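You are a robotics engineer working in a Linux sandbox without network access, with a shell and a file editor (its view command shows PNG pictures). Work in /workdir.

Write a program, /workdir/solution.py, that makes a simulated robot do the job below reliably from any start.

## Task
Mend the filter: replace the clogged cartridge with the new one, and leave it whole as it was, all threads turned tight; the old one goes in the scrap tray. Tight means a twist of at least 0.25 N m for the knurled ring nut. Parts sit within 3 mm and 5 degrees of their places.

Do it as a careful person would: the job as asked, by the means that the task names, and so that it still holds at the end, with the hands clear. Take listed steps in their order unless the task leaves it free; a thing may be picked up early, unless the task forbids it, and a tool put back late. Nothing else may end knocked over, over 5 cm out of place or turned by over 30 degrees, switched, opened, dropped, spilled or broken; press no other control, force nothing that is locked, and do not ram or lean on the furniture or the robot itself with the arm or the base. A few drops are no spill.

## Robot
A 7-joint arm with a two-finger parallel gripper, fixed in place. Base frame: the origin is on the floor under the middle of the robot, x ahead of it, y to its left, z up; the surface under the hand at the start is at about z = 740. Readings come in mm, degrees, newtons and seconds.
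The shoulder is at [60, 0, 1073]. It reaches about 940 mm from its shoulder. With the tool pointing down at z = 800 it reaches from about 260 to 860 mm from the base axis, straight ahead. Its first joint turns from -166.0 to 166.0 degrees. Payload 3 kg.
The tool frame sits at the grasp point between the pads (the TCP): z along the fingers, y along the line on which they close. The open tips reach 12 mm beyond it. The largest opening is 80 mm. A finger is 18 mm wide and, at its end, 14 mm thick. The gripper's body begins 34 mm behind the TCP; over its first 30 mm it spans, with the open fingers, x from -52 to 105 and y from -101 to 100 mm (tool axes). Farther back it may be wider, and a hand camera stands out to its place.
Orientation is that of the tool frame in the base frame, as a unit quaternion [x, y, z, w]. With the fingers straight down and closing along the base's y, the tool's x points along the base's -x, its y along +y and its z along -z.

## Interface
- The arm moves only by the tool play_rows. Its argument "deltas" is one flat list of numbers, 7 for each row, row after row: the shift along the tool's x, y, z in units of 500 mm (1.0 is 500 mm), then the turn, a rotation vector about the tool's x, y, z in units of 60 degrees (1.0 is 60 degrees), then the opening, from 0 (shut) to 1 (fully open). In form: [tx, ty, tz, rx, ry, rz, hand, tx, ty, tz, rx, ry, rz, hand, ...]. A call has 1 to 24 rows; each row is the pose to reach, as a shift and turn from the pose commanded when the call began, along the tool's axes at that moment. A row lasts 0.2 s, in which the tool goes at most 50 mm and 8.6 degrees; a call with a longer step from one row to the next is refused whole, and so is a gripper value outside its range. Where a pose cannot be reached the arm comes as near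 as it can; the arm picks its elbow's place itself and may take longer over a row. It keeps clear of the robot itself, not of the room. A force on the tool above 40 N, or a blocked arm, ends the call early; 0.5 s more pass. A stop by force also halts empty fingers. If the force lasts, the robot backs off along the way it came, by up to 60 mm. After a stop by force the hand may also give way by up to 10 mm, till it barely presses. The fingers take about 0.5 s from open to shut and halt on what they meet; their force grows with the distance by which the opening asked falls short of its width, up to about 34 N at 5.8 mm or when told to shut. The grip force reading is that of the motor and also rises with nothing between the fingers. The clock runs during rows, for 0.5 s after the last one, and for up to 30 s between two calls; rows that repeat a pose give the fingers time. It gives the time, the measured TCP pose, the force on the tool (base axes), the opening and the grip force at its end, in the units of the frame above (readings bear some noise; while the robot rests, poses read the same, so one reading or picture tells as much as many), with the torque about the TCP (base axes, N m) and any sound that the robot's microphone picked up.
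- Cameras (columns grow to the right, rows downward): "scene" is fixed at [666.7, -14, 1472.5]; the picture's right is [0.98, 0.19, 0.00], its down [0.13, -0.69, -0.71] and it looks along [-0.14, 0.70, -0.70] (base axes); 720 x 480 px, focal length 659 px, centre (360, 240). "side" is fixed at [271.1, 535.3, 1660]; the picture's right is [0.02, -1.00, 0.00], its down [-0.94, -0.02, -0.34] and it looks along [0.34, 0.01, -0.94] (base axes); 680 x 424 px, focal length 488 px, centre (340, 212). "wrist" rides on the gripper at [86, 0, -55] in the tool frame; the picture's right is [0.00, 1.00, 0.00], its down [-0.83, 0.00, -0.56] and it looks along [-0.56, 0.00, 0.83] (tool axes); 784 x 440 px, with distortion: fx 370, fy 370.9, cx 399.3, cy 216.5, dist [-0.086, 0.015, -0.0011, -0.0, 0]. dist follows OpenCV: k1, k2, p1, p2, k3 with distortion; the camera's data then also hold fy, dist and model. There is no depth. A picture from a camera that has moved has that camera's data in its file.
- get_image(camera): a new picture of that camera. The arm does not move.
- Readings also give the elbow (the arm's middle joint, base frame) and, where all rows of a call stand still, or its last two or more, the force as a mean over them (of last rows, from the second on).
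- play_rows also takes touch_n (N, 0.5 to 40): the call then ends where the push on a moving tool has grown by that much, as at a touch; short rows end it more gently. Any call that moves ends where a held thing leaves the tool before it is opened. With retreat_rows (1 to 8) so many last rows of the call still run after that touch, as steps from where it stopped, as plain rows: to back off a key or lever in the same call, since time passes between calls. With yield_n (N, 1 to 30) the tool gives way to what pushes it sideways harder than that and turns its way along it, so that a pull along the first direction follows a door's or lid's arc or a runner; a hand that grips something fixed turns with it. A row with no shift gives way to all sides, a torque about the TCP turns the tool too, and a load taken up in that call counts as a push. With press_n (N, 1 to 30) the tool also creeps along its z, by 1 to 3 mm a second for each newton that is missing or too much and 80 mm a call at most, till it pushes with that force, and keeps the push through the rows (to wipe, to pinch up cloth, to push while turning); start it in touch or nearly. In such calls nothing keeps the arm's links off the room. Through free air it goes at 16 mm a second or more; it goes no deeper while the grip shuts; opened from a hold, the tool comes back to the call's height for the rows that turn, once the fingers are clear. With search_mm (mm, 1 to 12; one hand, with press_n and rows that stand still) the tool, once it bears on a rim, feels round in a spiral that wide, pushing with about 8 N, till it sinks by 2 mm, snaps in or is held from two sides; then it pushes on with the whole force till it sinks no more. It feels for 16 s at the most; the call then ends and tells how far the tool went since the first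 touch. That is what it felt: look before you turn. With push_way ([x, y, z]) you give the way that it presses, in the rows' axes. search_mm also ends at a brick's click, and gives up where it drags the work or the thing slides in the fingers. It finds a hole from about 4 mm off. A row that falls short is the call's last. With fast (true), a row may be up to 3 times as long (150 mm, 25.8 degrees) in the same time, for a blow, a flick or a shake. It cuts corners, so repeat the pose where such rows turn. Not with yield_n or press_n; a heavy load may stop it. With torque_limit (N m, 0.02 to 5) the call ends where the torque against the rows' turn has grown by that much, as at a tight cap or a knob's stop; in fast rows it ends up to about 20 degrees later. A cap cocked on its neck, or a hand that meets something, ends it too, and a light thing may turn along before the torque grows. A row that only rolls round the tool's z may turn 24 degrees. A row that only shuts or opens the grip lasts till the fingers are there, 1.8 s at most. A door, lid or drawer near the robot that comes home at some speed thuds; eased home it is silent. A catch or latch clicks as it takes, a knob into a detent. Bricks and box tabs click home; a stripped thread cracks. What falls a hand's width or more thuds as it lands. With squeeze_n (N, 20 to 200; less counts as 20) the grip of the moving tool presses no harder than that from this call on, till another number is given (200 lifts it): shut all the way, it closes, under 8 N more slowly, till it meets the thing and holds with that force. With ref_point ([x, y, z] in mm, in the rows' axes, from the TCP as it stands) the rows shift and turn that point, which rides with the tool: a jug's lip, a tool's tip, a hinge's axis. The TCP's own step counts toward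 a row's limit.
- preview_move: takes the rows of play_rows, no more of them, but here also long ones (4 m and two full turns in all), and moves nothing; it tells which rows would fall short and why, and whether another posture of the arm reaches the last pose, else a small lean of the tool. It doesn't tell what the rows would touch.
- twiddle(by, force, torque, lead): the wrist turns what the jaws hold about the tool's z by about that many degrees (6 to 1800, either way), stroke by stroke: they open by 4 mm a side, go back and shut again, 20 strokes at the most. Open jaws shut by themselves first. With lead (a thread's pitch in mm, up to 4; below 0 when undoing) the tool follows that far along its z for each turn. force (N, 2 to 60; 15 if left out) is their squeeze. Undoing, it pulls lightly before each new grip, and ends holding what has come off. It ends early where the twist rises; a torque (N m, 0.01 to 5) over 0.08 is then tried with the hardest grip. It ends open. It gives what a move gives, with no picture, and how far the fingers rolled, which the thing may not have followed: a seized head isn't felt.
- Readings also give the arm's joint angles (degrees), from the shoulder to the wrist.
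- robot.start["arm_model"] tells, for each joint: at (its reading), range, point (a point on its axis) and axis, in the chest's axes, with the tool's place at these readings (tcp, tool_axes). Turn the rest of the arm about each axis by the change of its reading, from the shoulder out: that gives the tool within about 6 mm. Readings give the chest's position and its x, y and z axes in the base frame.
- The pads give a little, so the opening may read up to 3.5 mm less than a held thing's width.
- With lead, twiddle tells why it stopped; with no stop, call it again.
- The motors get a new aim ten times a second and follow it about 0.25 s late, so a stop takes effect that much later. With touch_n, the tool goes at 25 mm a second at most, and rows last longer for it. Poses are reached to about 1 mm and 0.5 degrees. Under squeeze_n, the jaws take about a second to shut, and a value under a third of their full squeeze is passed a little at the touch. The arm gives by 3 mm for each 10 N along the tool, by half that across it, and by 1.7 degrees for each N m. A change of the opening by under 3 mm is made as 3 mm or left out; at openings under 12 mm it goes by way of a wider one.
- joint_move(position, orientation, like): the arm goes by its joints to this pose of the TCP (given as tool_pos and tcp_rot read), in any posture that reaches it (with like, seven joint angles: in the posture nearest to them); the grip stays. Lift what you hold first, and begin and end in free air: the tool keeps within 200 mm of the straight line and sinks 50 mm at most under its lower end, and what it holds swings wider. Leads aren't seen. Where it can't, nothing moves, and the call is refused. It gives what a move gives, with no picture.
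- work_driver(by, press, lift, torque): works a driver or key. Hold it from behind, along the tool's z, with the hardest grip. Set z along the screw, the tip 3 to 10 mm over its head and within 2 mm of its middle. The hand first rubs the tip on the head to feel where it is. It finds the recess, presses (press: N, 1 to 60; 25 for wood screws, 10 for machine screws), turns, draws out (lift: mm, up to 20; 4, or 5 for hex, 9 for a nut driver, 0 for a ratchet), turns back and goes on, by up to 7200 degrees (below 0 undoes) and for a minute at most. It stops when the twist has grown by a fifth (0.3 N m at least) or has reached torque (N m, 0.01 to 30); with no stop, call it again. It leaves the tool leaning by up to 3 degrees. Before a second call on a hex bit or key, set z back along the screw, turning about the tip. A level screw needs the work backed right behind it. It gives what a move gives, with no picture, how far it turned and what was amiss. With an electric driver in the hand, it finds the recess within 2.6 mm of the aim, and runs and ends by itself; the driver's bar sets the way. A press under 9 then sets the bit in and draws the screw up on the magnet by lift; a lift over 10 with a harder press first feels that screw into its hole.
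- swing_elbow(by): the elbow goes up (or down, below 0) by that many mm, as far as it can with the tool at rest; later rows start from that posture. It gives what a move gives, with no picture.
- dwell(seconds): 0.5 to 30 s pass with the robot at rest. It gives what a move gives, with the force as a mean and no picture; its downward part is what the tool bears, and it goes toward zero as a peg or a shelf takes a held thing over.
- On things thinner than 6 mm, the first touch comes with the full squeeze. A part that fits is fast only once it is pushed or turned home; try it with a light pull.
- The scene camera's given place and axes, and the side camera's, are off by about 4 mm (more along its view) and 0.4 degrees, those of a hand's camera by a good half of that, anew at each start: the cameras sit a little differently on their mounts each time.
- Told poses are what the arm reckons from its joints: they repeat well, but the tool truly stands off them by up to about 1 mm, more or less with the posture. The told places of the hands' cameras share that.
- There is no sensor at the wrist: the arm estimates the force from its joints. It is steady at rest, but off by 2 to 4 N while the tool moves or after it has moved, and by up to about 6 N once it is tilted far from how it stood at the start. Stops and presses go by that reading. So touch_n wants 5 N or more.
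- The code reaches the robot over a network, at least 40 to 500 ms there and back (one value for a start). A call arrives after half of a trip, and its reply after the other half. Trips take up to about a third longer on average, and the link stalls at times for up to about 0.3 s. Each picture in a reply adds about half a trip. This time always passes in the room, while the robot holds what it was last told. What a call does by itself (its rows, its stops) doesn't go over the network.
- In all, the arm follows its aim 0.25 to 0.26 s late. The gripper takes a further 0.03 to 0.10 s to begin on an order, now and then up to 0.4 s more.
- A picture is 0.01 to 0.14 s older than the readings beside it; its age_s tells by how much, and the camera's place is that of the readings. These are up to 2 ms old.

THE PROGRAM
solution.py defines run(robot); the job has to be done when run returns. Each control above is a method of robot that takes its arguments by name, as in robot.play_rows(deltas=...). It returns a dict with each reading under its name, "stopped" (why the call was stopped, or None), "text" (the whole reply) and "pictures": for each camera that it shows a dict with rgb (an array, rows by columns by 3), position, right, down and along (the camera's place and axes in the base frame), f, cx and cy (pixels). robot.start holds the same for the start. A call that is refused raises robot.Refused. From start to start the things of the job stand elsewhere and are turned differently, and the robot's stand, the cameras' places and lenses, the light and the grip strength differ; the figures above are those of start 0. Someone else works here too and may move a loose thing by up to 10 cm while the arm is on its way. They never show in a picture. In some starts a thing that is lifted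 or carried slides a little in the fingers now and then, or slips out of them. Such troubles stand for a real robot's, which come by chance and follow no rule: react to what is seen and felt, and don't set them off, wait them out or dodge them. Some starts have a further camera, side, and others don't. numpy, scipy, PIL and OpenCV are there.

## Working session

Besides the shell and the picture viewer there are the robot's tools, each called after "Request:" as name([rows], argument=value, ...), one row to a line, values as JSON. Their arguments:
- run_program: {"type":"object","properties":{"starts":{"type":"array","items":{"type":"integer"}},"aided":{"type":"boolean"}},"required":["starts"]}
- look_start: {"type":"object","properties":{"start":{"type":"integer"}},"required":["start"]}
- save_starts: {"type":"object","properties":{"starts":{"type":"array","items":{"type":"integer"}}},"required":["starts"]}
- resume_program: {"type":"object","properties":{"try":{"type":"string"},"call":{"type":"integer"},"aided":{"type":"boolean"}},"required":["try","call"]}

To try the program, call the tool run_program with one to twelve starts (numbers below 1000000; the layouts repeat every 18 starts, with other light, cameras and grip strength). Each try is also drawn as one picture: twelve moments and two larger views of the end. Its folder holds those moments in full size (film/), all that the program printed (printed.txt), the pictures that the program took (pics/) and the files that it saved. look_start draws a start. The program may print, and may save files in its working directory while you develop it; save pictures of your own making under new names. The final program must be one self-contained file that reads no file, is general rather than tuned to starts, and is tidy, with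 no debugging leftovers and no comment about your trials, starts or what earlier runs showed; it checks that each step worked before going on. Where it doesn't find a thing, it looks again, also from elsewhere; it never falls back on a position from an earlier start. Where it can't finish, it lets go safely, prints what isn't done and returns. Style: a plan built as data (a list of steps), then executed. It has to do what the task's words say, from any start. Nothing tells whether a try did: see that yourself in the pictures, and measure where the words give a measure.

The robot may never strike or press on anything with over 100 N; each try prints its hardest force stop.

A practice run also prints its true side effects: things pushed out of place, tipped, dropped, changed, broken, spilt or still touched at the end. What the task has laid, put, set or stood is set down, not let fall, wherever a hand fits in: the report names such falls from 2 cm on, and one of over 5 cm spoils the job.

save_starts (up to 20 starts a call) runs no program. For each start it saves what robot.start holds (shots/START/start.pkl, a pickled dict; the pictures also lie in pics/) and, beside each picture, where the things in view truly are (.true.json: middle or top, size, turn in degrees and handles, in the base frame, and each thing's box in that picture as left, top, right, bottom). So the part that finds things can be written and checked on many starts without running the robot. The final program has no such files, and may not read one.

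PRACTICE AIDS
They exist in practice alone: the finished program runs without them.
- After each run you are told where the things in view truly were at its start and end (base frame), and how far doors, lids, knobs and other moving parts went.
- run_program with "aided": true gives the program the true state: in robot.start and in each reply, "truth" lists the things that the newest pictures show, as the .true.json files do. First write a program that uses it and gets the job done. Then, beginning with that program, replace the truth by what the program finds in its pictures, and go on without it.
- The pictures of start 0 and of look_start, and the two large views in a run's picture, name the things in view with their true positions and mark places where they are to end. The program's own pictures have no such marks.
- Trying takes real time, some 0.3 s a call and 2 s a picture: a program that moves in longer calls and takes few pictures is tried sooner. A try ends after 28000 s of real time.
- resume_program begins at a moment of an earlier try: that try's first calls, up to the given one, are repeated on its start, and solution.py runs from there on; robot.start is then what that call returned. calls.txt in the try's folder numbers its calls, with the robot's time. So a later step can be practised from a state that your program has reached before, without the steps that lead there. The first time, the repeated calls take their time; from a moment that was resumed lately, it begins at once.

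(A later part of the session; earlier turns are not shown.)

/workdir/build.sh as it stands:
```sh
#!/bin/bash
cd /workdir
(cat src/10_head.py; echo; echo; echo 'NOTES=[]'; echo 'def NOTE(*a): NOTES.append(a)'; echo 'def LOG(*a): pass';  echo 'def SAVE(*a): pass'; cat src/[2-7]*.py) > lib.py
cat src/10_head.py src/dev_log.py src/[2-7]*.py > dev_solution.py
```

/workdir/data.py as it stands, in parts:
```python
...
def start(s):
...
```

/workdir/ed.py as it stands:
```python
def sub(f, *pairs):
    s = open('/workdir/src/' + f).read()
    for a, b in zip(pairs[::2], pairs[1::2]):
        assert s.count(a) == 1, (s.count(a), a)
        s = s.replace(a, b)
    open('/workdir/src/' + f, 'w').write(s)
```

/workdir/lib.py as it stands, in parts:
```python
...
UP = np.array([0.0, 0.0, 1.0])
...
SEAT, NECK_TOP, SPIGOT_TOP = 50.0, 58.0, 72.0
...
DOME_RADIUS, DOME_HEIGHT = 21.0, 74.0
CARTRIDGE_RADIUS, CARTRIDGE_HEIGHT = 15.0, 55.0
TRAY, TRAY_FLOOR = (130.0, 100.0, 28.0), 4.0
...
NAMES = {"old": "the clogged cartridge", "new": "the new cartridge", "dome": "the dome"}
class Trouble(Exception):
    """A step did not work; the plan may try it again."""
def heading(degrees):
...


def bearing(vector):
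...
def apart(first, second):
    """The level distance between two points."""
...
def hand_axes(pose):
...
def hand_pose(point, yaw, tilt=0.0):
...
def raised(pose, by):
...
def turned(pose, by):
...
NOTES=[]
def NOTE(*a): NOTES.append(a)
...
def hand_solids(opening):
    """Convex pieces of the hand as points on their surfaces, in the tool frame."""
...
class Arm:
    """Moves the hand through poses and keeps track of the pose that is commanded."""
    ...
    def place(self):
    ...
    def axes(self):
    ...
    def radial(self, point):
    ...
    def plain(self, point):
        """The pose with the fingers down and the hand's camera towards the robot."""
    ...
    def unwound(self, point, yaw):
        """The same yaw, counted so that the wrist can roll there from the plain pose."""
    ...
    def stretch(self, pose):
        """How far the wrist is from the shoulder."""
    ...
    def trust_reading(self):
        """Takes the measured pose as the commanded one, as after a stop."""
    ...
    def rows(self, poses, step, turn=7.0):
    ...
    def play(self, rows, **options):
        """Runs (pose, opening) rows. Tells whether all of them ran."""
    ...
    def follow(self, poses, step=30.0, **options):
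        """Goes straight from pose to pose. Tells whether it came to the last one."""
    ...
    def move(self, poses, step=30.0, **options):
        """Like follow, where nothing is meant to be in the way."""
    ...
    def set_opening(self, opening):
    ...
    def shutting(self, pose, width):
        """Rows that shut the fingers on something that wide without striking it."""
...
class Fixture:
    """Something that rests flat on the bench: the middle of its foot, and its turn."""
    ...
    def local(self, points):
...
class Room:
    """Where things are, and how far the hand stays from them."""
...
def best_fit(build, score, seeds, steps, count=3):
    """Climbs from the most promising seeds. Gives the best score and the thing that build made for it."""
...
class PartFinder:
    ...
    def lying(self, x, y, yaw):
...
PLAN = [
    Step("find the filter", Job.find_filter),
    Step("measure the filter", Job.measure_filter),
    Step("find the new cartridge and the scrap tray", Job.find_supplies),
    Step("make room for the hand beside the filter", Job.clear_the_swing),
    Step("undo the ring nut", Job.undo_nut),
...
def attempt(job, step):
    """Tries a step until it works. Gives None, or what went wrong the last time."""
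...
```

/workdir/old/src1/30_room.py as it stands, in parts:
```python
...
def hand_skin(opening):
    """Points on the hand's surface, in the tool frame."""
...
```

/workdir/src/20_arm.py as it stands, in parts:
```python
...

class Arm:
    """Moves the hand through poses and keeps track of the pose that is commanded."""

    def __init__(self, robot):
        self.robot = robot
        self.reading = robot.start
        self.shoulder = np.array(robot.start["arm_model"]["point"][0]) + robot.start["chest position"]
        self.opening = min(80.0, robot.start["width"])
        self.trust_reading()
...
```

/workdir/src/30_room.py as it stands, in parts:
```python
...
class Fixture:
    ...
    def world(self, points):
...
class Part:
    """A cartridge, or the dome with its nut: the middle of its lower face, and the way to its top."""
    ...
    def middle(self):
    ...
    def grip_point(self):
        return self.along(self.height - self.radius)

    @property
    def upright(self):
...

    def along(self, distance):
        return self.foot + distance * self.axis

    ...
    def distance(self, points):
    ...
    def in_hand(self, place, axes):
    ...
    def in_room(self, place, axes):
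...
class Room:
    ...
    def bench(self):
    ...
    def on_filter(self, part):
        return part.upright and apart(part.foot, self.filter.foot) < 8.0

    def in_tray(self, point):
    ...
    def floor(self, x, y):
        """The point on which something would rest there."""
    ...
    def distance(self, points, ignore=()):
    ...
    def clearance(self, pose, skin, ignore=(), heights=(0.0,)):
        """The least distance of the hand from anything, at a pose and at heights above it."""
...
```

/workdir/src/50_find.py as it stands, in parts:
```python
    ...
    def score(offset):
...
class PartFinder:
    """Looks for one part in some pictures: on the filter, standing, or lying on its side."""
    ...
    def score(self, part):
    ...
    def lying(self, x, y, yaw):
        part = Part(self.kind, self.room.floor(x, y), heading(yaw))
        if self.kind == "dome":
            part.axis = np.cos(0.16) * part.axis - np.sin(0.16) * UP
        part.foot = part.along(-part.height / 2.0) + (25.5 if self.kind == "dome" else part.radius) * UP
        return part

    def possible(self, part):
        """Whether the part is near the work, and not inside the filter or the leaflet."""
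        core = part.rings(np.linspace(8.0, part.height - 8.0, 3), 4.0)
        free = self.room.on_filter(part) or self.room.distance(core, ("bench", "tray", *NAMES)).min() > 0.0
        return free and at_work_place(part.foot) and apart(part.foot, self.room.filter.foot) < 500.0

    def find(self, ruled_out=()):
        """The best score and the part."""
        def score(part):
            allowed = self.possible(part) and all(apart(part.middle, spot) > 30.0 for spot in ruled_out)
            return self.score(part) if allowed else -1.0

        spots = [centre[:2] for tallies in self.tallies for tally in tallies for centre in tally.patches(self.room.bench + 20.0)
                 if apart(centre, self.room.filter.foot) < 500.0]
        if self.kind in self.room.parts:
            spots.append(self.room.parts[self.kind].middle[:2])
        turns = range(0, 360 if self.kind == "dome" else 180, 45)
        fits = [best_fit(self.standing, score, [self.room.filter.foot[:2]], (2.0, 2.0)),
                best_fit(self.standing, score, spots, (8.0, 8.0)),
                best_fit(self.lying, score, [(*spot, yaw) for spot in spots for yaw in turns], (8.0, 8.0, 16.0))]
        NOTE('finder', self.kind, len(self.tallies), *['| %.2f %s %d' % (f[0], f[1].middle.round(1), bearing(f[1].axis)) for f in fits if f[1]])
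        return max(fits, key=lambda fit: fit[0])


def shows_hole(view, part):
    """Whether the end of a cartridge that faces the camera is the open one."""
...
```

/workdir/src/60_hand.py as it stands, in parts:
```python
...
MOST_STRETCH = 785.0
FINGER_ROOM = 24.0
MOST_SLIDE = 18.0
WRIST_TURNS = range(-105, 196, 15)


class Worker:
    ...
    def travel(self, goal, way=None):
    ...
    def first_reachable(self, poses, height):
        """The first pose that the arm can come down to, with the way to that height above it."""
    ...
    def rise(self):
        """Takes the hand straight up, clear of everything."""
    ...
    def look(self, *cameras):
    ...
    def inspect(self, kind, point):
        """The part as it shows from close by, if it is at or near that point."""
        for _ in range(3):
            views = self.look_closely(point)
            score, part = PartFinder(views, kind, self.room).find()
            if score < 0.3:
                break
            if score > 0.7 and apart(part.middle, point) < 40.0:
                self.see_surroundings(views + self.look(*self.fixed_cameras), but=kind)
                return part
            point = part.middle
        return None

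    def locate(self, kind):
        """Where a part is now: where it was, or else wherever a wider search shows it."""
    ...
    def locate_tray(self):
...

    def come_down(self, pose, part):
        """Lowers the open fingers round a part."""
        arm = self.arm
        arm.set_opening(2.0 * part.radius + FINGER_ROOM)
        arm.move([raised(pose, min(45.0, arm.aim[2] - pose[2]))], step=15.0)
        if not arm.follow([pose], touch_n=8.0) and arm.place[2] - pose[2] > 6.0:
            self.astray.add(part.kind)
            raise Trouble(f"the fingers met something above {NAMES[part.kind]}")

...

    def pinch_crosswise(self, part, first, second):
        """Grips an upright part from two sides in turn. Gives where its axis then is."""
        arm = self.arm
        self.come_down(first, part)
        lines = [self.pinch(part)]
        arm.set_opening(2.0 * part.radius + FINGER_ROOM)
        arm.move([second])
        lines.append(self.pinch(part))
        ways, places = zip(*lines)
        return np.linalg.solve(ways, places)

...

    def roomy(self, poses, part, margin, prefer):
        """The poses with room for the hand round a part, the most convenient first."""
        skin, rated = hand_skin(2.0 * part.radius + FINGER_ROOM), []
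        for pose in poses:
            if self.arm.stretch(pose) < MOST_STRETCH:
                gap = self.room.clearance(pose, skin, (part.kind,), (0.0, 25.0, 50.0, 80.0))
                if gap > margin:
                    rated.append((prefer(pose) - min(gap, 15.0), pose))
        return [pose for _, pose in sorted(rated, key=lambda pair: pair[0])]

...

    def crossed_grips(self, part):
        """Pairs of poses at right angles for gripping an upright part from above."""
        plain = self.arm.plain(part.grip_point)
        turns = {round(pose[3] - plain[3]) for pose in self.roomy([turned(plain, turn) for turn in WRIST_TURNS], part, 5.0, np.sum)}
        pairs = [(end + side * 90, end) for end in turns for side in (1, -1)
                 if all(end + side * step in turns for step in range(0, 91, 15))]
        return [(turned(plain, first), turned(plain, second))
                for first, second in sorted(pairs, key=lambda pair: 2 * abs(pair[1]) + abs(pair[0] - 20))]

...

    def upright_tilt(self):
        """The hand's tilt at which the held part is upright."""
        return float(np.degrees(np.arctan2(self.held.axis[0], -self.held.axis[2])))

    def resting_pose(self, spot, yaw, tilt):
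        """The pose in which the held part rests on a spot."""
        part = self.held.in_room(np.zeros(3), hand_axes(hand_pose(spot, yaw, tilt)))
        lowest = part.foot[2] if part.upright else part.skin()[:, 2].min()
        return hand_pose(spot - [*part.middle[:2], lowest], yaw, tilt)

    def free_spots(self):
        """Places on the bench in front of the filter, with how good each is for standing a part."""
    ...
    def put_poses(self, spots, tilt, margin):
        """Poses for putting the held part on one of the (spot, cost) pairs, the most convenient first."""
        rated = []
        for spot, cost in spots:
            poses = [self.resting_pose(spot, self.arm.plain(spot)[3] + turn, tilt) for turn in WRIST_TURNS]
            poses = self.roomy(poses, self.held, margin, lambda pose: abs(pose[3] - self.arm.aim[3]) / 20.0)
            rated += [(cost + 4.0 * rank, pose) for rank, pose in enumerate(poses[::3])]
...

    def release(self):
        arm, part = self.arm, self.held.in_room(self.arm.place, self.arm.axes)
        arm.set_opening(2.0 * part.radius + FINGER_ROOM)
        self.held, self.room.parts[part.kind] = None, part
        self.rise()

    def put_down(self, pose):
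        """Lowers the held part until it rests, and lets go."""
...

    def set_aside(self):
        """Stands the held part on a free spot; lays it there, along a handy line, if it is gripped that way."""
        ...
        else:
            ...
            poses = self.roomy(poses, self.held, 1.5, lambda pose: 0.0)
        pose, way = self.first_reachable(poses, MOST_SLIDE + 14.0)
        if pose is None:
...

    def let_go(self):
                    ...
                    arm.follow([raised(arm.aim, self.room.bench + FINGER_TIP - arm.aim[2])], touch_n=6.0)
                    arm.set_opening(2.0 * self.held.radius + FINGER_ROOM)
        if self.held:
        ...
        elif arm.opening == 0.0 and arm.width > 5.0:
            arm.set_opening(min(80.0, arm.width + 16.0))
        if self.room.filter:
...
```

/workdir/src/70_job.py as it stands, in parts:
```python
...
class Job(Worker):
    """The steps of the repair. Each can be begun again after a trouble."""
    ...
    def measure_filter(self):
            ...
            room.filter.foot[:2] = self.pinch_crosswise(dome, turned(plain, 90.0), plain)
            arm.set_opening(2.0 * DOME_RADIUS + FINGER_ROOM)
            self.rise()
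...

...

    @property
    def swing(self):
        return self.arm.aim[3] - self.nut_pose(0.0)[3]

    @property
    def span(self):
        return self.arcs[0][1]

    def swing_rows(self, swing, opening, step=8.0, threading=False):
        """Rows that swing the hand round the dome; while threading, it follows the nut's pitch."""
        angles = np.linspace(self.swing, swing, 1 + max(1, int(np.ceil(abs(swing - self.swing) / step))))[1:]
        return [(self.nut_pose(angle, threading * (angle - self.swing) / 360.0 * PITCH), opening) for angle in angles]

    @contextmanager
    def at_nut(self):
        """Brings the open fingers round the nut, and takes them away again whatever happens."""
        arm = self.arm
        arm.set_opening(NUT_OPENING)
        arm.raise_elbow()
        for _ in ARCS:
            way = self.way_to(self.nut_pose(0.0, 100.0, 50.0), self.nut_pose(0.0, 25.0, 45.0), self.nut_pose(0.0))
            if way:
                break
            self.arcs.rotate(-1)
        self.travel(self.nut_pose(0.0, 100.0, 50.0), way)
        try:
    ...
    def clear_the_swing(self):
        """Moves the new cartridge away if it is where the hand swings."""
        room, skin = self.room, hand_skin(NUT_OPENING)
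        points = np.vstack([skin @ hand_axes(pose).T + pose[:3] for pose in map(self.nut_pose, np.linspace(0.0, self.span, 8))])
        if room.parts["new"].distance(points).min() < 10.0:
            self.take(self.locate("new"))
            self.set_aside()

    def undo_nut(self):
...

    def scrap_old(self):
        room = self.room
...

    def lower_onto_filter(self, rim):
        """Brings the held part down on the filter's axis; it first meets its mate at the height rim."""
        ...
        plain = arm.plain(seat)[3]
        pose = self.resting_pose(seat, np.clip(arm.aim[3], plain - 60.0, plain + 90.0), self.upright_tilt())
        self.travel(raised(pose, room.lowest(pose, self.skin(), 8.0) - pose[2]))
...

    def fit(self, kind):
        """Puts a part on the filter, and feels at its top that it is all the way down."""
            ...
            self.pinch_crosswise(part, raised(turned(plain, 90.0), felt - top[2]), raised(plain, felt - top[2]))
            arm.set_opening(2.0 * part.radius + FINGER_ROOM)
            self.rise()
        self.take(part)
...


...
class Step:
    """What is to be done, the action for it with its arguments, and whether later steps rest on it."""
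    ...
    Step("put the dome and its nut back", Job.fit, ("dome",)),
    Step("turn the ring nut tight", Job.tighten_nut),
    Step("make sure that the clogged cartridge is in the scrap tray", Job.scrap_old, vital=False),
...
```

```bash
cd /workdir && cp -r src old/src2 && python3 - <<'EOF'
from ed import sub
sub('30_room.py',
'''        return self.along(self.height - self.radius)
''','''        return self.along(self.height - self.radius if self.axis[2] > -0.9 else self.radius)
''',
'''    def along(self, distance):
''','''    @property
    def upright_tilt(self):
        """Of a part in the hand: the hand's tilt at which it is upright."""
        return float(np.degrees(np.arctan2(self.axis[0], -self.axis[2])))

    @property
    def can_stand(self):
        """Of a part in the hand: whether the hand can stand it on the bench."""
        return abs(self.axis[1]) < 0.7 and -48.0 < self.upright_tilt < 63.0

    @property
    def level_tilt(self):
        """Of a part in the hand: the hand's tilt at which it lies level."""
        return 0.0 if abs(self.axis[1]) > 0.7 else self.upright_tilt % 180.0 - 90.0

    def width(self, closing):
        """How wide it is between fingers that close along that way."""
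        return self.height if abs(self.axis @ closing) > 0.7 else 2.0 * self.radius

    def centred(self, middle, axis):
        axis = axis / np.linalg.norm(axis)
        return Part(self.kind, middle - axis * self.height / 2.0, axis)

    def along(self, distance):
''',
'''        return part.upright and apart(part.foot, self.filter.foot) < 8.0
''','''        return part.upright and apart(part.foot, self.filter.foot) < 8.0 and part.foot[2] < self.bench + SPIGOT_TOP + 3.0
''')
sub('50_find.py',
'''        part = Part(self.kind, self.room.floor(x, y), heading(yaw))
        if self.kind == "dome":
            part.axis = np.cos(0.16) * part.axis - np.sin(0.16) * UP
        part.foot = part.along(-part.height / 2.0) + (25.5 if self.kind == "dome" else part.radius) * UP
        return part
''','''        height, slope = (25.5, -9.0) if self.kind == "dome" else (CARTRIDGE_RADIUS, 0.0)
        return self.leaning(x, y, self.room.floor(x, y)[2] + height, yaw, slope)

    def leaning(self, x, y, z, yaw, slope):
        axis = np.cos(np.radians(slope)) * heading(yaw) + np.sin(np.radians(slope)) * UP
        return Part(self.kind, np.zeros(3)).centred(np.array([x, y, z]), axis)
''',
'''self.room.distance(core, ("bench", "tray", *NAMES))''','''self.room.distance(core, ("tray", *NAMES))''',
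'''    def find(self, ruled_out=()):
        """The best score and the part."""
''','''    def find(self, ruled_out=(), may_lean=False):
        """The best score and the part."""
''',
'''        return max(fits, key=lambda fit: fit[0])


def shows''','''        value, part = max(fits, key=lambda fit: fit[0])
        if may_lean and value > 0.0:
            seeds = [(*part.middle + lift * UP, yaw, slope) for lift in (0.0, 12.0, 30.0)
                     for yaw in range(0, 360, 45) for slope in (0.0, 35.0, 70.0)]
            better, leaning = best_fit(self.leaning, score, seeds, (6.0, 6.0, 6.0, 16.0, 16.0))
            NOTE('finder leaning %.2f' % better, leaning.middle.round(1), leaning.axis.round(2))
            if better > 1.15 * value and self.room.distance(leaning.skin(), ("bench", self.kind)).min() < 6.0:
                return better, leaning
        return value, part


def shows''')

s=open('src/60_hand.py').read()
a=s.index('    def come_down'); b=s.index('    def pinch_crosswise')
s=s[:a]+'''    def open_round(self, width):
        self.arm.set_opening(min(80.0, width + FINGER_ROOM))

    def come_down(self, pose, part):
        """Lowers the open fingers round a part, if it is still there."""
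        arm = self.arm
        if not self.room.on_filter(part):
            finder = PartFinder(self.look("wrist"), part.kind, self.room)
            NOTE('still', round(finder.score(part), 2))
            if finder.score(part) < max(0.03, 0.4 * finder.find()[0]):
                raise Trouble(f"{NAMES[part.kind]} is no longer where it was")
        self.open_round(part.width(hand_axes(pose)[:, 1]))
        arm.move([raised(pose, min(45.0, arm.aim[2] - pose[2]))], step=15.0)
        if not arm.follow([pose], touch_n=8.0) and arm.place[2] - pose[2] > 6.0:
            self.astray.add(part.kind)
            raise Trouble(f"the fingers met something above {NAMES[part.kind]}")

    def pinch(self, part):
        """Shuts the fingers on a part. Gives the way they closed along, and where they met on it."""
        arm = self.arm
        width = part.width(arm.axes[:, 1])
        arm.play(arm.shutting(arm.aim, width))
        if not -4.0 < arm.width - width < 3.0:
            self.astray.add(part.kind)
            raise Trouble(f"the fingers did not get hold of {NAMES[part.kind]}")
        return arm.axes[:2, 1], arm.axes[:2, 1] @ arm.place[:2]

'''+s[b:]
a=s.index('    def roomy'); b=s.index('    def crossed_grips')
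s=s[:a]+'''    def roomy(self, poses, kind, width, margin, cost=None):
        """The poses with room for the hand round a part of that width, the most convenient first."""
        skin, rated = hand_skin(min(80.0, width + FINGER_ROOM)), []
        for pose in poses:
            if self.arm.stretch(pose) < MOST_STRETCH:
                gap = self.room.clearance(pose, skin, (kind,), (0.0, 25.0, 50.0, 80.0))
                if gap > margin:
                    rated.append(((cost(pose) if cost else 0.0) - min(gap, 15.0), pose))
        return [pose for _, pose in sorted(rated, key=lambda pair: pair[0])]

    def grips(self, part, turns):
        """Poses round a part, turned so far from its length, in which the hand's body stays off it."""
        arm, palm = self.arm, np.vstack(hand_solids(80.0)[4:])
        if abs(part.axis[2]) > 0.9:
            points, yaws = [part.grip_point], arm.plain(part.middle)[3] + np.array(WRIST_TURNS)
        else:
            points = [point + lift * UP for point in (part.middle, part.grip_point)[:2 if 0.0 in turns else 1] for lift in (3.0, 7.0)]
            yaws = [arm.unwound(part.middle, bearing(part.axis) + flip + turn) for flip in (0.0, 180.0) for turn in turns]
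        poses = [hand_pose(*choice) for choice in product(points, yaws, GRIP_TILTS)]
        return [pose for pose in poses if part.distance(palm @ hand_axes(pose).T + pose[:3]).min() > 2.0]

    def lift(self, part):
        """Takes note of how the gripped part sits in the hand, and lifts it clear."""
        arm = self.arm
        held = part.in_hand(arm.place, arm.axes)
        self.held = held.centred(held.middle * [1, 0, 1], held.axis * ([0, 1, 0] if abs(held.axis[1]) > 0.7 else [1, 0, 1]))
        self.room.parts.pop(part.kind, None)
        arm.move([raised(arm.aim, 15.0)], step=5.0, touch_n=15.0)
        self.rise()

    def take(self, part, to_stand=False, best_tilt=0.0):
        """Takes a part across or else by its ends; with to_stand, if possible so that it can be stood up."""
        def cost(pose):
            held = part.in_hand(pose[:3], hand_axes(pose))
            awkward = abs(pose[4] - best_tilt) + abs(pose[3] - self.arm.plain(pose)[3]) / 20.0 + 80.0 * abs(held.axis[1])
            if to_stand:
                return awkward + (np.linalg.norm(held.grip_point) if held.can_stand else 150.0 + 3.0 * max(0.0, abs(held.level_tilt - 10.0) - 38.0))
            return awkward + np.linalg.norm(held.middle) * (0.0 if part.upright else 1.5)

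        ways = [((0.0, 25.0, -25.0), 2.0 * part.radius)]
        if part.kind != "dome" and abs(part.axis[2]) < 0.4:
            ways.append(((90.0,), part.height))
        for margin, (turns, width) in product((4.0 if part.upright else 1.5, -4.0), ways):
            pose, way = self.first_reachable(self.roomy(self.grips(part, turns), part.kind, width, margin, cost), 70.0)
            if way:
                NOTE('take', part.kind, pose.round(1), margin, width)
                self.travel(pose, way)
                self.come_down(pose, part)
                self.pinch(part)
                self.lift(part)
                return
        raise Trouble(f"the hand cannot get at {NAMES[part.kind]}")

'''+s[b:]
a=s.index('    def upright_tilt'); b=s.index('    def resting_pose')
s=s[:a]+s[b:]
a=s.index('    def set_aside'); b=s.index('        pose, way = self.first_reachable(poses, MOST_SLIDE')
s=s[:a]+'''    def laying_poses(self, spots):
        """Poses for laying the held part on one of the spots, crosswise to the arm, as is best for standing it up."""
        arm, held = self.arm, self.held
        tilt = float(np.clip(held.level_tilt, -31.0, 47.0))
        lie = bearing(hand_axes(hand_pose(UP, 0.0, tilt)) @ held.axis)
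        poses = [self.resting_pose(spot, arm.unwound(spot, arm.radial(spot) + side - lie), tilt) for spot, _ in spots for side in (90.0, -90.0)]
        return self.roomy(poses, held.kind, arm.width, 1.5, lambda pose: -min(self.room.distance(pose[:3], ("bench",)), 110.0))

    def set_aside(self):
        """Stands the held part on a free spot, or lays it there if it is gripped that way."""
        spots = sorted(self.free_spots(), key=lambda pair: pair[1])
        poses = self.put_poses(spots[:10], self.held.upright_tilt, 4.0) if self.held.can_stand else self.laying_poses(spots)
'''+s[b:]
open('src/60_hand.py','w').write(s)
sub('60_hand.py',
'''WRIST_TURNS = range(-105, 196, 15)
''','''WRIST_TURNS = range(-105, 196, 15)
GRIP_TILTS = (0.0, 25.0, 47.0, -31.0, -43.0)
''',
'''            score, part = PartFinder(views, kind, self.room).find()
            if score < 0.3:''','''            score, part = PartFinder(views, kind, self.room).find(may_lean=True)
            if score < 0.3:''',
'''        arm.set_opening(2.0 * part.radius + FINGER_ROOM)
        arm.move([second])''','''        self.open_round(arm.width)
        arm.move([second])''',
'''        turns = {round(pose[3] - plain[3]) for pose in self.roomy([turned(plain, turn) for turn in WRIST_TURNS], part, 5.0, np.sum)}
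''','''        turns = {turn for turn in WRIST_TURNS if self.roomy([turned(plain, turn)], part.kind, 2.0 * part.radius, 5.0)}
''',
'''self.roomy(poses, self.held, margin, lambda''','''self.roomy(poses, self.held.kind, self.arm.width, margin, lambda''',
'''        arm, part = self.arm, self.held.in_room(self.arm.place, self.arm.axes)
        arm.set_opening(2.0 * part.radius + FINGER_ROOM)
''','''        part = self.held.in_room(self.arm.place, self.arm.axes)
        self.open_round(self.arm.width)
''',
'''arm.set_opening(2.0 * self.held.radius + FINGER_ROOM)''','''self.open_round(arm.width)''',
'''            arm.set_opening(min(80.0, arm.width + 16.0))''','''            self.open_round(arm.width - 8.0)''')
sub('70_job.py',
'''            arm.set_opening(2.0 * DOME_RADIUS + FINGER_ROOM)''','''            self.open_round(arm.width)''',
'''            arm.set_opening(2.0 * part.radius + FINGER_ROOM)''','''            self.open_round(arm.width)''',
'''self.upright_tilt())''','''held.upright_tilt)''',
'''        """Moves the new cartridge away if it is where the hand swings."""
''','''        """Moves a cartridge away if it is where the hand swings."""
''',
'''        if room.parts["new"].distance(points).min() < 10.0:
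            self.take(self.locate("new"))
            self.set_aside()
''','''        for kind, part in list(room.parts.items()):
            if not room.on_filter(part) and part.distance(points).min() < 10.0:
                self.take(self.locate(kind))
                self.set_aside()
''',
'''    Step("turn the ring nut tight"''','''    Step("keep room for the hand beside the filter", Job.clear_the_swing, vital=False),
    Step("turn the ring nut tight"''')
s=open('src/70_job.py').read()
a=s.index('    def scrap_old'); b=s.index('    def lower_onto')
s=s[:a]+'''    def tray_poses(self):
        """Poses for putting the held cartridge in the tray; it leans a little only if the tray is too far for else."""
        spots = [(self.room.tray.world([x, y, TRAY_FLOOR]), (abs(x) + abs(y)) / 3.0) for x, y in product((0.0, 22.0, -22.0), (0.0, 12.0, -12.0))]
        tilt = self.held.upright_tilt if self.held.can_stand else self.held.level_tilt
        return [pose for lean in (0.0, -18.0, 18.0) for pose in self.put_poses(spots, tilt + lean, 1.5)[:6]]

    def scrap_old(self):
        arm, room = self.arm, self.room
        old = self.locate("old")
        if room.in_tray(old.middle):
            return
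        too_far = arm.stretch(arm.plain(self.locate_tray().foot + 45.0 * UP)) - MOST_STRETCH
        self.take(old, best_tilt=0.0 if too_far < 0.0 or not old.upright else 25.0 if too_far < 50.0 else 47.0)
        for _ in range(4):
            spot = room.tray.foot
            pose, way = self.first_reachable(self.tray_poses(), 50.0)
            if pose is None:
                raise Trouble("the hand cannot get at the scrap tray")
            self.travel(pose, way)
            if apart(self.locate_tray().foot, spot) < 10.0 and apart(arm.place, pose) < 5.0:
                self.put_down(pose)
                if room.in_tray(self.locate("old").middle):
                    return
                break
        raise Trouble("the clogged cartridge is not in the tray")

'''+s[b:]
open('src/70_job.py','w').write(s)
EOF
./build.sh && python3 -c "import lib" && grep -n "FINGER_ROOM" src/*.py
```

```text
src/60_hand.py:7:FINGER_ROOM = 24.0
src/60_hand.py:208:        self.arm.set_opening(min(80.0, width + FINGER_ROOM))
src/60_hand.py:249:        skin, rated = hand_skin(min(80.0, width + FINGER_ROOM)), []
```

```bash
cd /workdir && cat > src/dev_drop.py <<'EOF'


# ---- practice only: lets parts fall on purpose
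_rng = np.random.default_rng(int(sum(map(ord, os.getcwd()))) + SEED)
_state = {'job': None, 'left': 0}
_play = Arm.play
def _slipping_play(self, rows, **options):
    job = _state['job']
    if job and job.held and _state['left'] > 0 and not options and all(o == 0.0 for _, o in rows) and len(rows) >= 3 and _rng.random() < min(0.9, len(rows) / 14.0):
        _state['left'] -= 1
        k = int(_rng.integers(1, min(len(rows), 22)))
        w = min(80.0, self.width + 14.0)
        _play(self, rows[:k] + [(p, w) for p, _ in (rows + rows[-1:] * 2)[k:k + 2]])
        _play(self, [(self.aim, w)] * 3)
        _play(self, [(self.aim, 0.0)] * 3)
        NOTE('DROP', job.held.kind, 'row', k, 'of', len(rows), rows[k][0].round())
        self.reading = dict(self.reading, stopped='injected slip')
        self.trust_reading()
        return False
    return _play(self, rows, **options)
Arm.play = _slipping_play
ATTEMPTS = 7
def run(robot):
    global _rng
    _rng = np.random.default_rng(int(robot.start['pictures']['wrist']['rgb'].sum()) + SEED)
    job = _state['job'] = Job(robot)
    for number, step in enumerate(PLAN):
        if step.action is Job.tighten_nut and SKIP_TIGHTEN:
            continue
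        _state['left'] = DROPS if 5 <= number <= 8 else 0
        fault = attempt(job, step)
        if fault:
            print('Not done', step.task, fault)
            if step.vital:
                return
EOF
cat > mkdrop.sh <<'EOF'
#!/bin/bash
# mkdrop.sh seed drops skip
cd /workdir; ./build.sh; (cat dev_solution.py; echo "SEED, DROPS, SKIP_TIGHTEN = $1, $2, $3"; cat src/dev_drop.py) > solution.py
EOF
chmod +x mkdrop.sh; ./mkdrop.sh 1 1 True; python3 -c "
import ast;ast.parse(open('/workdir/solution.py').read())"
cat > t_grip.py <<'EOF'
from lib import *
import time
class W(Worker):
    def __init__(s):
        s.room=Room(); s.room.filter=Fixture(np.array([594.,382,740]),-45.); s.room.tray=Fixture(np.array([426.,487,740]),-40.)
        a=s.arm=Arm.__new__(Arm); a.shoulder=np.array([60.,0,1073]); s.held=None
    def first_reachable(s,poses,h): return (poses[0],[1]) if poses else (None,None)
    def travel(s,*a): raise StopIteration
rng=np.random.default_rng(0)
from collections import Counter
for kind,others in (('old',{'dome':Part('dome',np.array([504.,289,740]))}),('new',{'dome':Part('dome',np.array([504.,289,740]))}),('dome',{'new':Part('new',np.array([594.,382,790]))})):
    C=Counter(); t=time.time()
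    for i in range(150):
        w=W(); w.room.parts=dict(others)
        f=PartFinder([],kind,w.room)
        while True:
            x,y,_=w.room.filter.world([rng.uniform(-150,150),rng.uniform(-150,120),0]); p=f.lying(x,y,rng.uniform(0,360))
            if w.room.distance(p.skin(),('bench',)).min()>-3.5: break
        NOTES.clear()
        try: w.take(p,to_stand=kind!='old')
        except StopIteration:
            n=NOTES[-1]; h=p.in_hand(n[2][:3],hand_axes(n[2])); C[(n[3],n[4],bool(h.can_stand))]+=1
        except Trouble: C['none']+=1; print(w.room.filter.local(p.middle).round(), round(bearing(p.axis)+45))
    print(kind,dict(C),(time.time()-t)/150)
EOF
python3 t_grip.py
```

```text
old {(1.5, 30.0, False): 132, (1.5, 55.0, False): 9, (-4.0, 55.0, False): 1, (1.5, 30.0, True): 2, (-4.0, 30.0, False): 6} 0.06230981190999349
new {(1.5, 30.0, False): 43, (-4.0, 30.0, False): 4, (1.5, 30.0, True): 87, (-4.0, 30.0, True): 5, (1.5, 55.0, False): 9, (-4.0, 55.0, False): 2} 0.07087571144104005
[ 56. 117.  26.] 78
[145. 110.  26.] 46
dome {(1.5, 42.0, False): 145, (-4.0, 42.0, True): 1, 'none': 2, (1.5, 42.0, True): 1, (-4.0, 42.0, False): 1} 0.04220346927642822
```

```bash
cd /workdir && python3 - <<'EOF'
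from ed import sub
sub('30_room.py','''        return abs(self.axis[1]) < 0.7 and -48.0 < self.upright_tilt < 63.0
''','''        return abs(self.axis[1]) < 0.7 and abs(self.upright_tilt) < 70.0 and ((PALM - self.foot) @ self.axis).min() > 5.0
''')
sub('20_arm.py','''class Arm:''','''PALM = np.vstack(hand_solids(0.0)[4:])


class Arm:''')
sub('60_hand.py','''        arm, palm = self.arm, np.vstack(hand_solids(80.0)[4:])
''','''        arm = self.arm
''','part.distance(palm @','part.distance(PALM @')
EOF
./mkdrop.sh 1 1 True; python3 t_grip.py
```

```text
old {(1.5, 30.0, False): 132, (1.5, 55.0, False): 9, (-4.0, 55.0, False): 1, (1.5, 30.0, True): 2, (-4.0, 30.0, False): 6} 0.06519955635070801
new {(1.5, 30.0, False): 78, (-4.0, 30.0, False): 6, (-4.0, 30.0, True): 3, (1.5, 30.0, True): 52, (1.5, 55.0, False): 9, (-4.0, 55.0, False): 2} 0.06550190448760987
[ 56. 117.  26.] 78
[145. 110.  26.] 46
dome {(1.5, 42.0, True): 89, (1.5, 42.0, False): 57, (-4.0, 42.0, True): 1, 'none': 2, (-4.0, 42.0, False): 1} 0.04507181326548258
```

Request:
run_program(starts=[39,1,43,15,44,12], aided=true)

```text
start 39: the program ran to its end; ended at 676 s after 415 calls; force stops 0; side effects: none; picture: runs/018_start39/film.png
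truly, at the start (base frame, mm): new cartridge middle [682.0, 276.0, 767.0], turned 169.0 degrees; filter dome middle [594.0, 382.0, 827.0], turned -45.0 degrees; knurled ring nut middle [594.0, 382.0, 793.0], turned -45.0 degrees; clogged cartridge middle [594.0, 382.0, 817.0], turned -45.0 degrees; oilf scrap top [426.0, 487.0, 744.0], turned -40.0 degrees
truly, at the end (base frame, mm): new cartridge middle [594.0, 382.0, 817.0], turned 151.0 degrees; filter dome middle [594.0, 382.0, 827.0], turned -37.0 degrees; knurled ring nut middle [594.0, 382.0, 804.0], turned 178.0 degrees; clogged cartridge middle [425.0, 490.0, 771.0], turned 25.0 degrees; oilf scrap top [426.0, 487.0, 744.0], turned -40.0 degrees; scrap tray middle [426.0, 487.0, 754.0], turned -40.0 degrees
DROP dome row 4 of 8 [594. 382. 907. 216.   0.]
Trouble while trying to set the dome and its nut aside: injected slip
Trouble while trying to set the dome and its nut aside: stopped in row 3: the force on the tool changed by as much as was asked; the commanded pose now lies on the row's line, as far along as the tool got
DROP old row 9 of 15 [481. 454. 846. 217.  -0.]
Trouble while trying to put the clogged cartridge in the scrap tray: injected slip
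DROP new row 8 of 14 [635. 334. 876. 204.  -0.]
Trouble while trying to fit the new cartridge: injected slip

start 1: the program ran to its end; ended at 759 s after 430 calls; force stops 0; side effects: none; picture: runs/018_start1/film.png
truly, at the start (base frame, mm): new cartridge middle [539.0, -56.0, 767.0], turned 127.0 degrees; filter dome middle [640.0, -50.0, 827.0], turned -90.0 degrees; knurled ring nut middle [640.0, -50.0, 793.0], turned -90.0 degrees; clogged cartridge middle [640.0, -50.0, 817.0], turned -90.0 degrees; oilf scrap top [671.0, 145.0, 744.0], turned -66.0 degrees; scrap tray middle [671.0, 145.0, 754.0], turned -66.0 degrees
truly, at the end (base frame, mm): new cartridge middle [641.0, -50.0, 817.0], turned 128.0 degrees; filter dome middle [640.0, -50.0, 827.0], turned -172.0 degrees; knurled ring nut middle [640.0, -50.0, 804.0], turned 63.0 degrees; clogged cartridge middle [694.0, 123.0, 759.0], turned -94.0 degrees; oilf scrap top [672.0, 145.0, 744.0], turned -66.0 degrees; scrap tray middle [672.0, 145.0, 754.0], turned -66.0 degrees
DROP dome row 1 of 8 [640. -50. 878. 175.   0.]
Trouble while trying to set the dome and its nut aside: injected slip
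DROP old row 12 of 15 [669. 125. 834. 178.   0.]
Trouble while trying to put the clogged cartridge in the scrap tray: injected slip
DROP new row 6 of 12 [575. -50. 865. 174.   0.]
Trouble while trying to fit the new cartridge: injected slip
DROP dome row 10 of 17 [ 598. -100.  909.  160.    0.]
Trouble while trying to put the dome and its nut back: injected slip

start 43: the program ran to its end; ended at 899 s after 652 calls; force stops 0; side effects: none; picture: runs/018_start43/film.png
truly, at the start (base frame, mm): new cartridge middle [543.0, -407.0, 767.0], turned -72.0 degrees; filter dome middle [640.0, -150.0, 827.0], turned -90.0 degrees; knurled ring nut middle [640.0, -150.0, 793.0], turned -90.0 degrees; clogged cartridge middle [640.0, -150.0, 817.0], turned -90.0 degrees; oilf scrap top [638.0, 96.0, 744.0], turned -71.0 degrees; scrap tray middle [638.0, 96.0, 754.0], turned -71.0 degrees
truly, at the end (base frame, mm): new cartridge middle [542.0, -408.0, 767.0], turned -73.0 degrees; filter dome middle [589.0, -380.0, 763.0], turned -81.0 degrees; knurled ring nut middle [503.0, -154.0, 749.0], turned 42.0 degrees; clogged cartridge middle [640.0, -150.0, 817.0], turned -90.0 degrees; oilf scrap top [638.0, 96.0, 744.0], turned -71.0 degrees; scrap tray middle [638.0, 96.0, 754.0], turned -71.0 degrees; leaflet middle [855.0, -245.0, 873.0], turned -108.0 degrees
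DROP dome row 2 of 15 [ 600. -149.  936.  164.   -0.]
Trouble while trying to set the dome and its nut aside: injected slip
Trouble while trying to set the dome and its nut aside: the dome is nowhere to be seen
Trouble while trying to set the dome and its nut aside: the dome is nowhere to be seen
Trouble while trying to set the dome and its nut aside: the dome is nowhere to be seen
Trouble while trying to set the dome and its nut aside: the dome is nowhere to be seen
Trouble while trying to set the dome and its nut aside: the dome is nowhere to be seen
Trouble while trying to set the dome and its nut aside: the dome is nowhere to be seen
Not done set the dome and its nut aside the dome is nowhere to be seen

start 15: the program ran to its end; ended at 977 s after 569 calls; force stops 0; side effects: none; picture: runs/018_start15/film.png
truly, at the start (base frame, mm): new cartridge middle [688.0, 402.0, 767.0], turned -92.0 degrees; filter dome middle [594.0, 523.0, 827.0], turned -45.0 degrees; knurled ring nut middle [594.0, 523.0, 793.0], turned -45.0 degrees; clogged cartridge middle [594.0, 523.0, 817.0], turned -45.0 degrees; oilf scrap top [491.0, 680.0, 744.0], turned -54.0 degrees
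truly, at the end (base frame, mm): new cartridge middle [594.0, 524.0, 817.0], turned -92.0 degrees; filter dome middle [594.0, 523.0, 827.0], turned -50.0 degrees; knurled ring nut middle [594.0, 523.0, 804.0], turned 174.0 degrees; clogged cartridge middle [488.0, 682.0, 759.0], turned 103.0 degrees; oilf scrap top [491.0, 680.0, 744.0], turned -54.0 degrees; scrap tray middle [491.0, 680.0, 754.0], turned -54.0 degrees
DROP dome row 4 of 8 [594. 523. 906. 224.   0.]
Trouble while trying to set the dome and its nut aside: injected slip
DROP old row 2 of 4 [594. 523. 875. 149.  25.]
Trouble while trying to put the clogged cartridge in the scrap tray: injected slip
Trouble while trying to put the clogged cartridge in the scrap tray: stopped in row 5: the held thing left the tool; the commanded pose is now the measured one
DROP new row 11 of 14 [606. 508. 885. 213.  -0.]
Trouble while trying to fit the new cartridge: injected slip
DROP dome row 1 of 3 [502. 433. 826. 224.   0.]
Trouble while trying to put the dome and its nut back: injected slip
SEARCHED dome dz 16.5
Trouble while trying to put the dome and its nut back: the dome does not go onto the filter

start 44: the program ran to its end; ended at 799 s after 500 calls; force stops 0; side effects: none; picture: runs/018_start44/film.png
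truly, at the start (base frame, mm): new cartridge middle [694.0, -441.0, 767.0], turned 73.0 degrees; filter dome middle [640.0, -200.0, 827.0], turned -90.0 degrees; knurled ring nut middle [640.0, -200.0, 793.0], turned -90.0 degrees; clogged cartridge middle [640.0, -200.0, 817.0], turned -90.0 degrees; oilf scrap top [567.0, 39.0, 744.0], turned -55.0 degrees; scrap tray middle [567.0, 39.0, 754.0], turned -55.0 degrees
truly, at the end (base frame, mm): new cartridge middle [640.0, -199.0, 817.0], turned 82.0 degrees; filter dome middle [640.0, -200.0, 827.0], turned -101.0 degrees; knurled ring nut middle [640.0, -200.0, 804.0], turned 140.0 degrees; clogged cartridge middle [571.0, 41.0, 759.0], turned -86.0 degrees; oilf scrap top [567.0, 39.0, 744.0], turned -55.0 degrees; scrap tray middle [567.0, 39.0, 754.0], turned -55.0 degrees
DROP dome row 12 of 15 [ 526. -200.  836.  157.    0.]
Trouble while trying to set the dome and its nut aside: injected slip
DROP old row 6 of 18 [ 619. -123.  846.  169.   -0.]
Trouble while trying to put the clogged cartridge in the scrap tray: injected slip
DROP new row 2 of 19 [ 687. -405.  816.  145.   -0.]
Trouble while trying to fit the new cartridge: injected slip
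DROP dome row 1 of 3 [ 538. -200.  827.  142.    0.]
Trouble while trying to put the dome and its nut back: injected slip

start 12: the program ran to its end; ended at 922 s after 460 calls; force stops 0; side effects: none; picture: runs/018_start12/film.png
truly, at the start (base frame, mm): new cartridge middle [683.0, 608.0, 767.0], turned -142.0 degrees; filter dome middle [559.0, 488.0, 827.0], turned -45.0 degrees; knurled ring nut middle [559.0, 488.0, 793.0], turned -45.0 degrees; clogged cartridge middle [559.0, 488.0, 817.0], turned -45.0 degrees; oilf scrap top [454.0, 628.0, 744.0], turned -40.0 degrees
truly, at the end (base frame, mm): new cartridge middle [559.0, 488.0, 817.0], turned 16.0 degrees; filter dome middle [559.0, 488.0, 827.0], turned -45.0 degrees; knurled ring nut middle [559.0, 488.0, 804.0], turned -176.0 degrees; clogged cartridge middle [454.0, 632.0, 771.0], turned -45.0 degrees; oilf scrap top [454.0, 628.0, 744.0], turned -40.0 degrees; scrap tray middle [454.0, 628.0, 754.0], turned -40.0 degrees
DROP dome row 4 of 8 [558. 488. 906. 224.   0.]
Trouble while trying to set the dome and its nut aside: injected slip
Trouble while trying to set the dome and its nut aside: stopped in row 3: the force on the tool changed by as much as was asked; the commanded pose now lies on the row's line, as far along as the tool got
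DROP old row 1 of 4 [558. 488. 865. 224.   0.]
Trouble while trying to put the clogged cartridge in the scrap tray: injected slip
DROP new row 9 of 23 [642. 477. 845. 225. -31.]
Trouble while trying to fit the new cartridge: injected slip
DROP dome row 1 of 3 [469. 400. 826. 224.   0.]
Trouble while trying to put the dome and its nut back: injected slip
```

```bash
cd /workdir; ls; ls runs | tail -8; wc -l src/*.py; cat build.sh mkdrop.sh lg.sh
```

```text
__pycache__
base.py
build.sh
data.py
dev.py
dev_solution.py
e1.py
e2.py
ed.py
k1.py
kin.py
lg.sh
lib.py
log.txt
mkdrop.sh
mont.py
old
pics
pk.py
runs
shots
slides.py
solution.py
src
start0
summ.py
t_coarse.py
t_col.py
t_filter.py
t_fine.py
t_fine2.py
t_grip.py
t_part.py
t_ref.py
t_show.py
tw.sh
v
vis.py
017_start9
018_start1
018_start12
018_start15
018_start39
018_start43
018_start44
tmp
  100 src/10_head.py
  161 src/20_arm.py
  171 src/30_room.py
  151 src/40_view.py
  176 src/50_find.py
  415 src/60_hand.py
  363 src/70_job.py
   35 src/dev_drop.py
   21 src/dev_log.py
 1593 total
#!/bin/bash
cd /workdir
(cat src/10_head.py; echo; echo; echo 'NOTES=[]'; echo 'def NOTE(*a): NOTES.append(a)'; echo 'def LOG(*a): pass';  echo 'def SAVE(*a): pass'; cat src/[2-7]*.py) > lib.py
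cat src/10_head.py src/dev_log.py src/[2-7]*.py > dev_solution.py
#!/bin/bash
# mkdrop.sh seed drops skip
cd /workdir; ./build.sh; (cat dev_solution.py; echo "SEED, DROPS, SKIP_TIGHTEN = $1, $2, $3"; cat src/dev_drop.py) > solution.py
#!/bin/bash
# lg.sh run from to keys
awk -v a=$2 -v b=$3 '{ if ($1!="#") t=$1+0; if (t>=a && t<=b) print }' runs/$1/log.txt | grep -v "^# picture" | python3 -c "
import sys,re
keys='$4'
for l in sys.stdin:
    l=re.sub(r' ([NODRT])\[[^\]]*\]/-?\d+/\d+',lambda m:m[0] if m[1] in keys else '',l.rstrip())
    l=re.sub(r' T \[[^\]]*\]','',l) if 'q' not in keys else l
    l=re.sub(r' q \[[^\]]*\]','',l) if 'j' not in keys else l
    l=re.sub(r\"'stops so far[^']*'\",'',l).replace('[]','').replace(' play','')
    l=l.replace(', ',',').replace('stopped in row','stop').replace(': the force on the tool changed by as much as was asked; the commanded pose now lies on the row\'s line,as far along as the tool got',' touch')
    if 'f' not in keys and re.match('# (tray|leaflet|finder)',l): continue
    print(l[:260])
"
```

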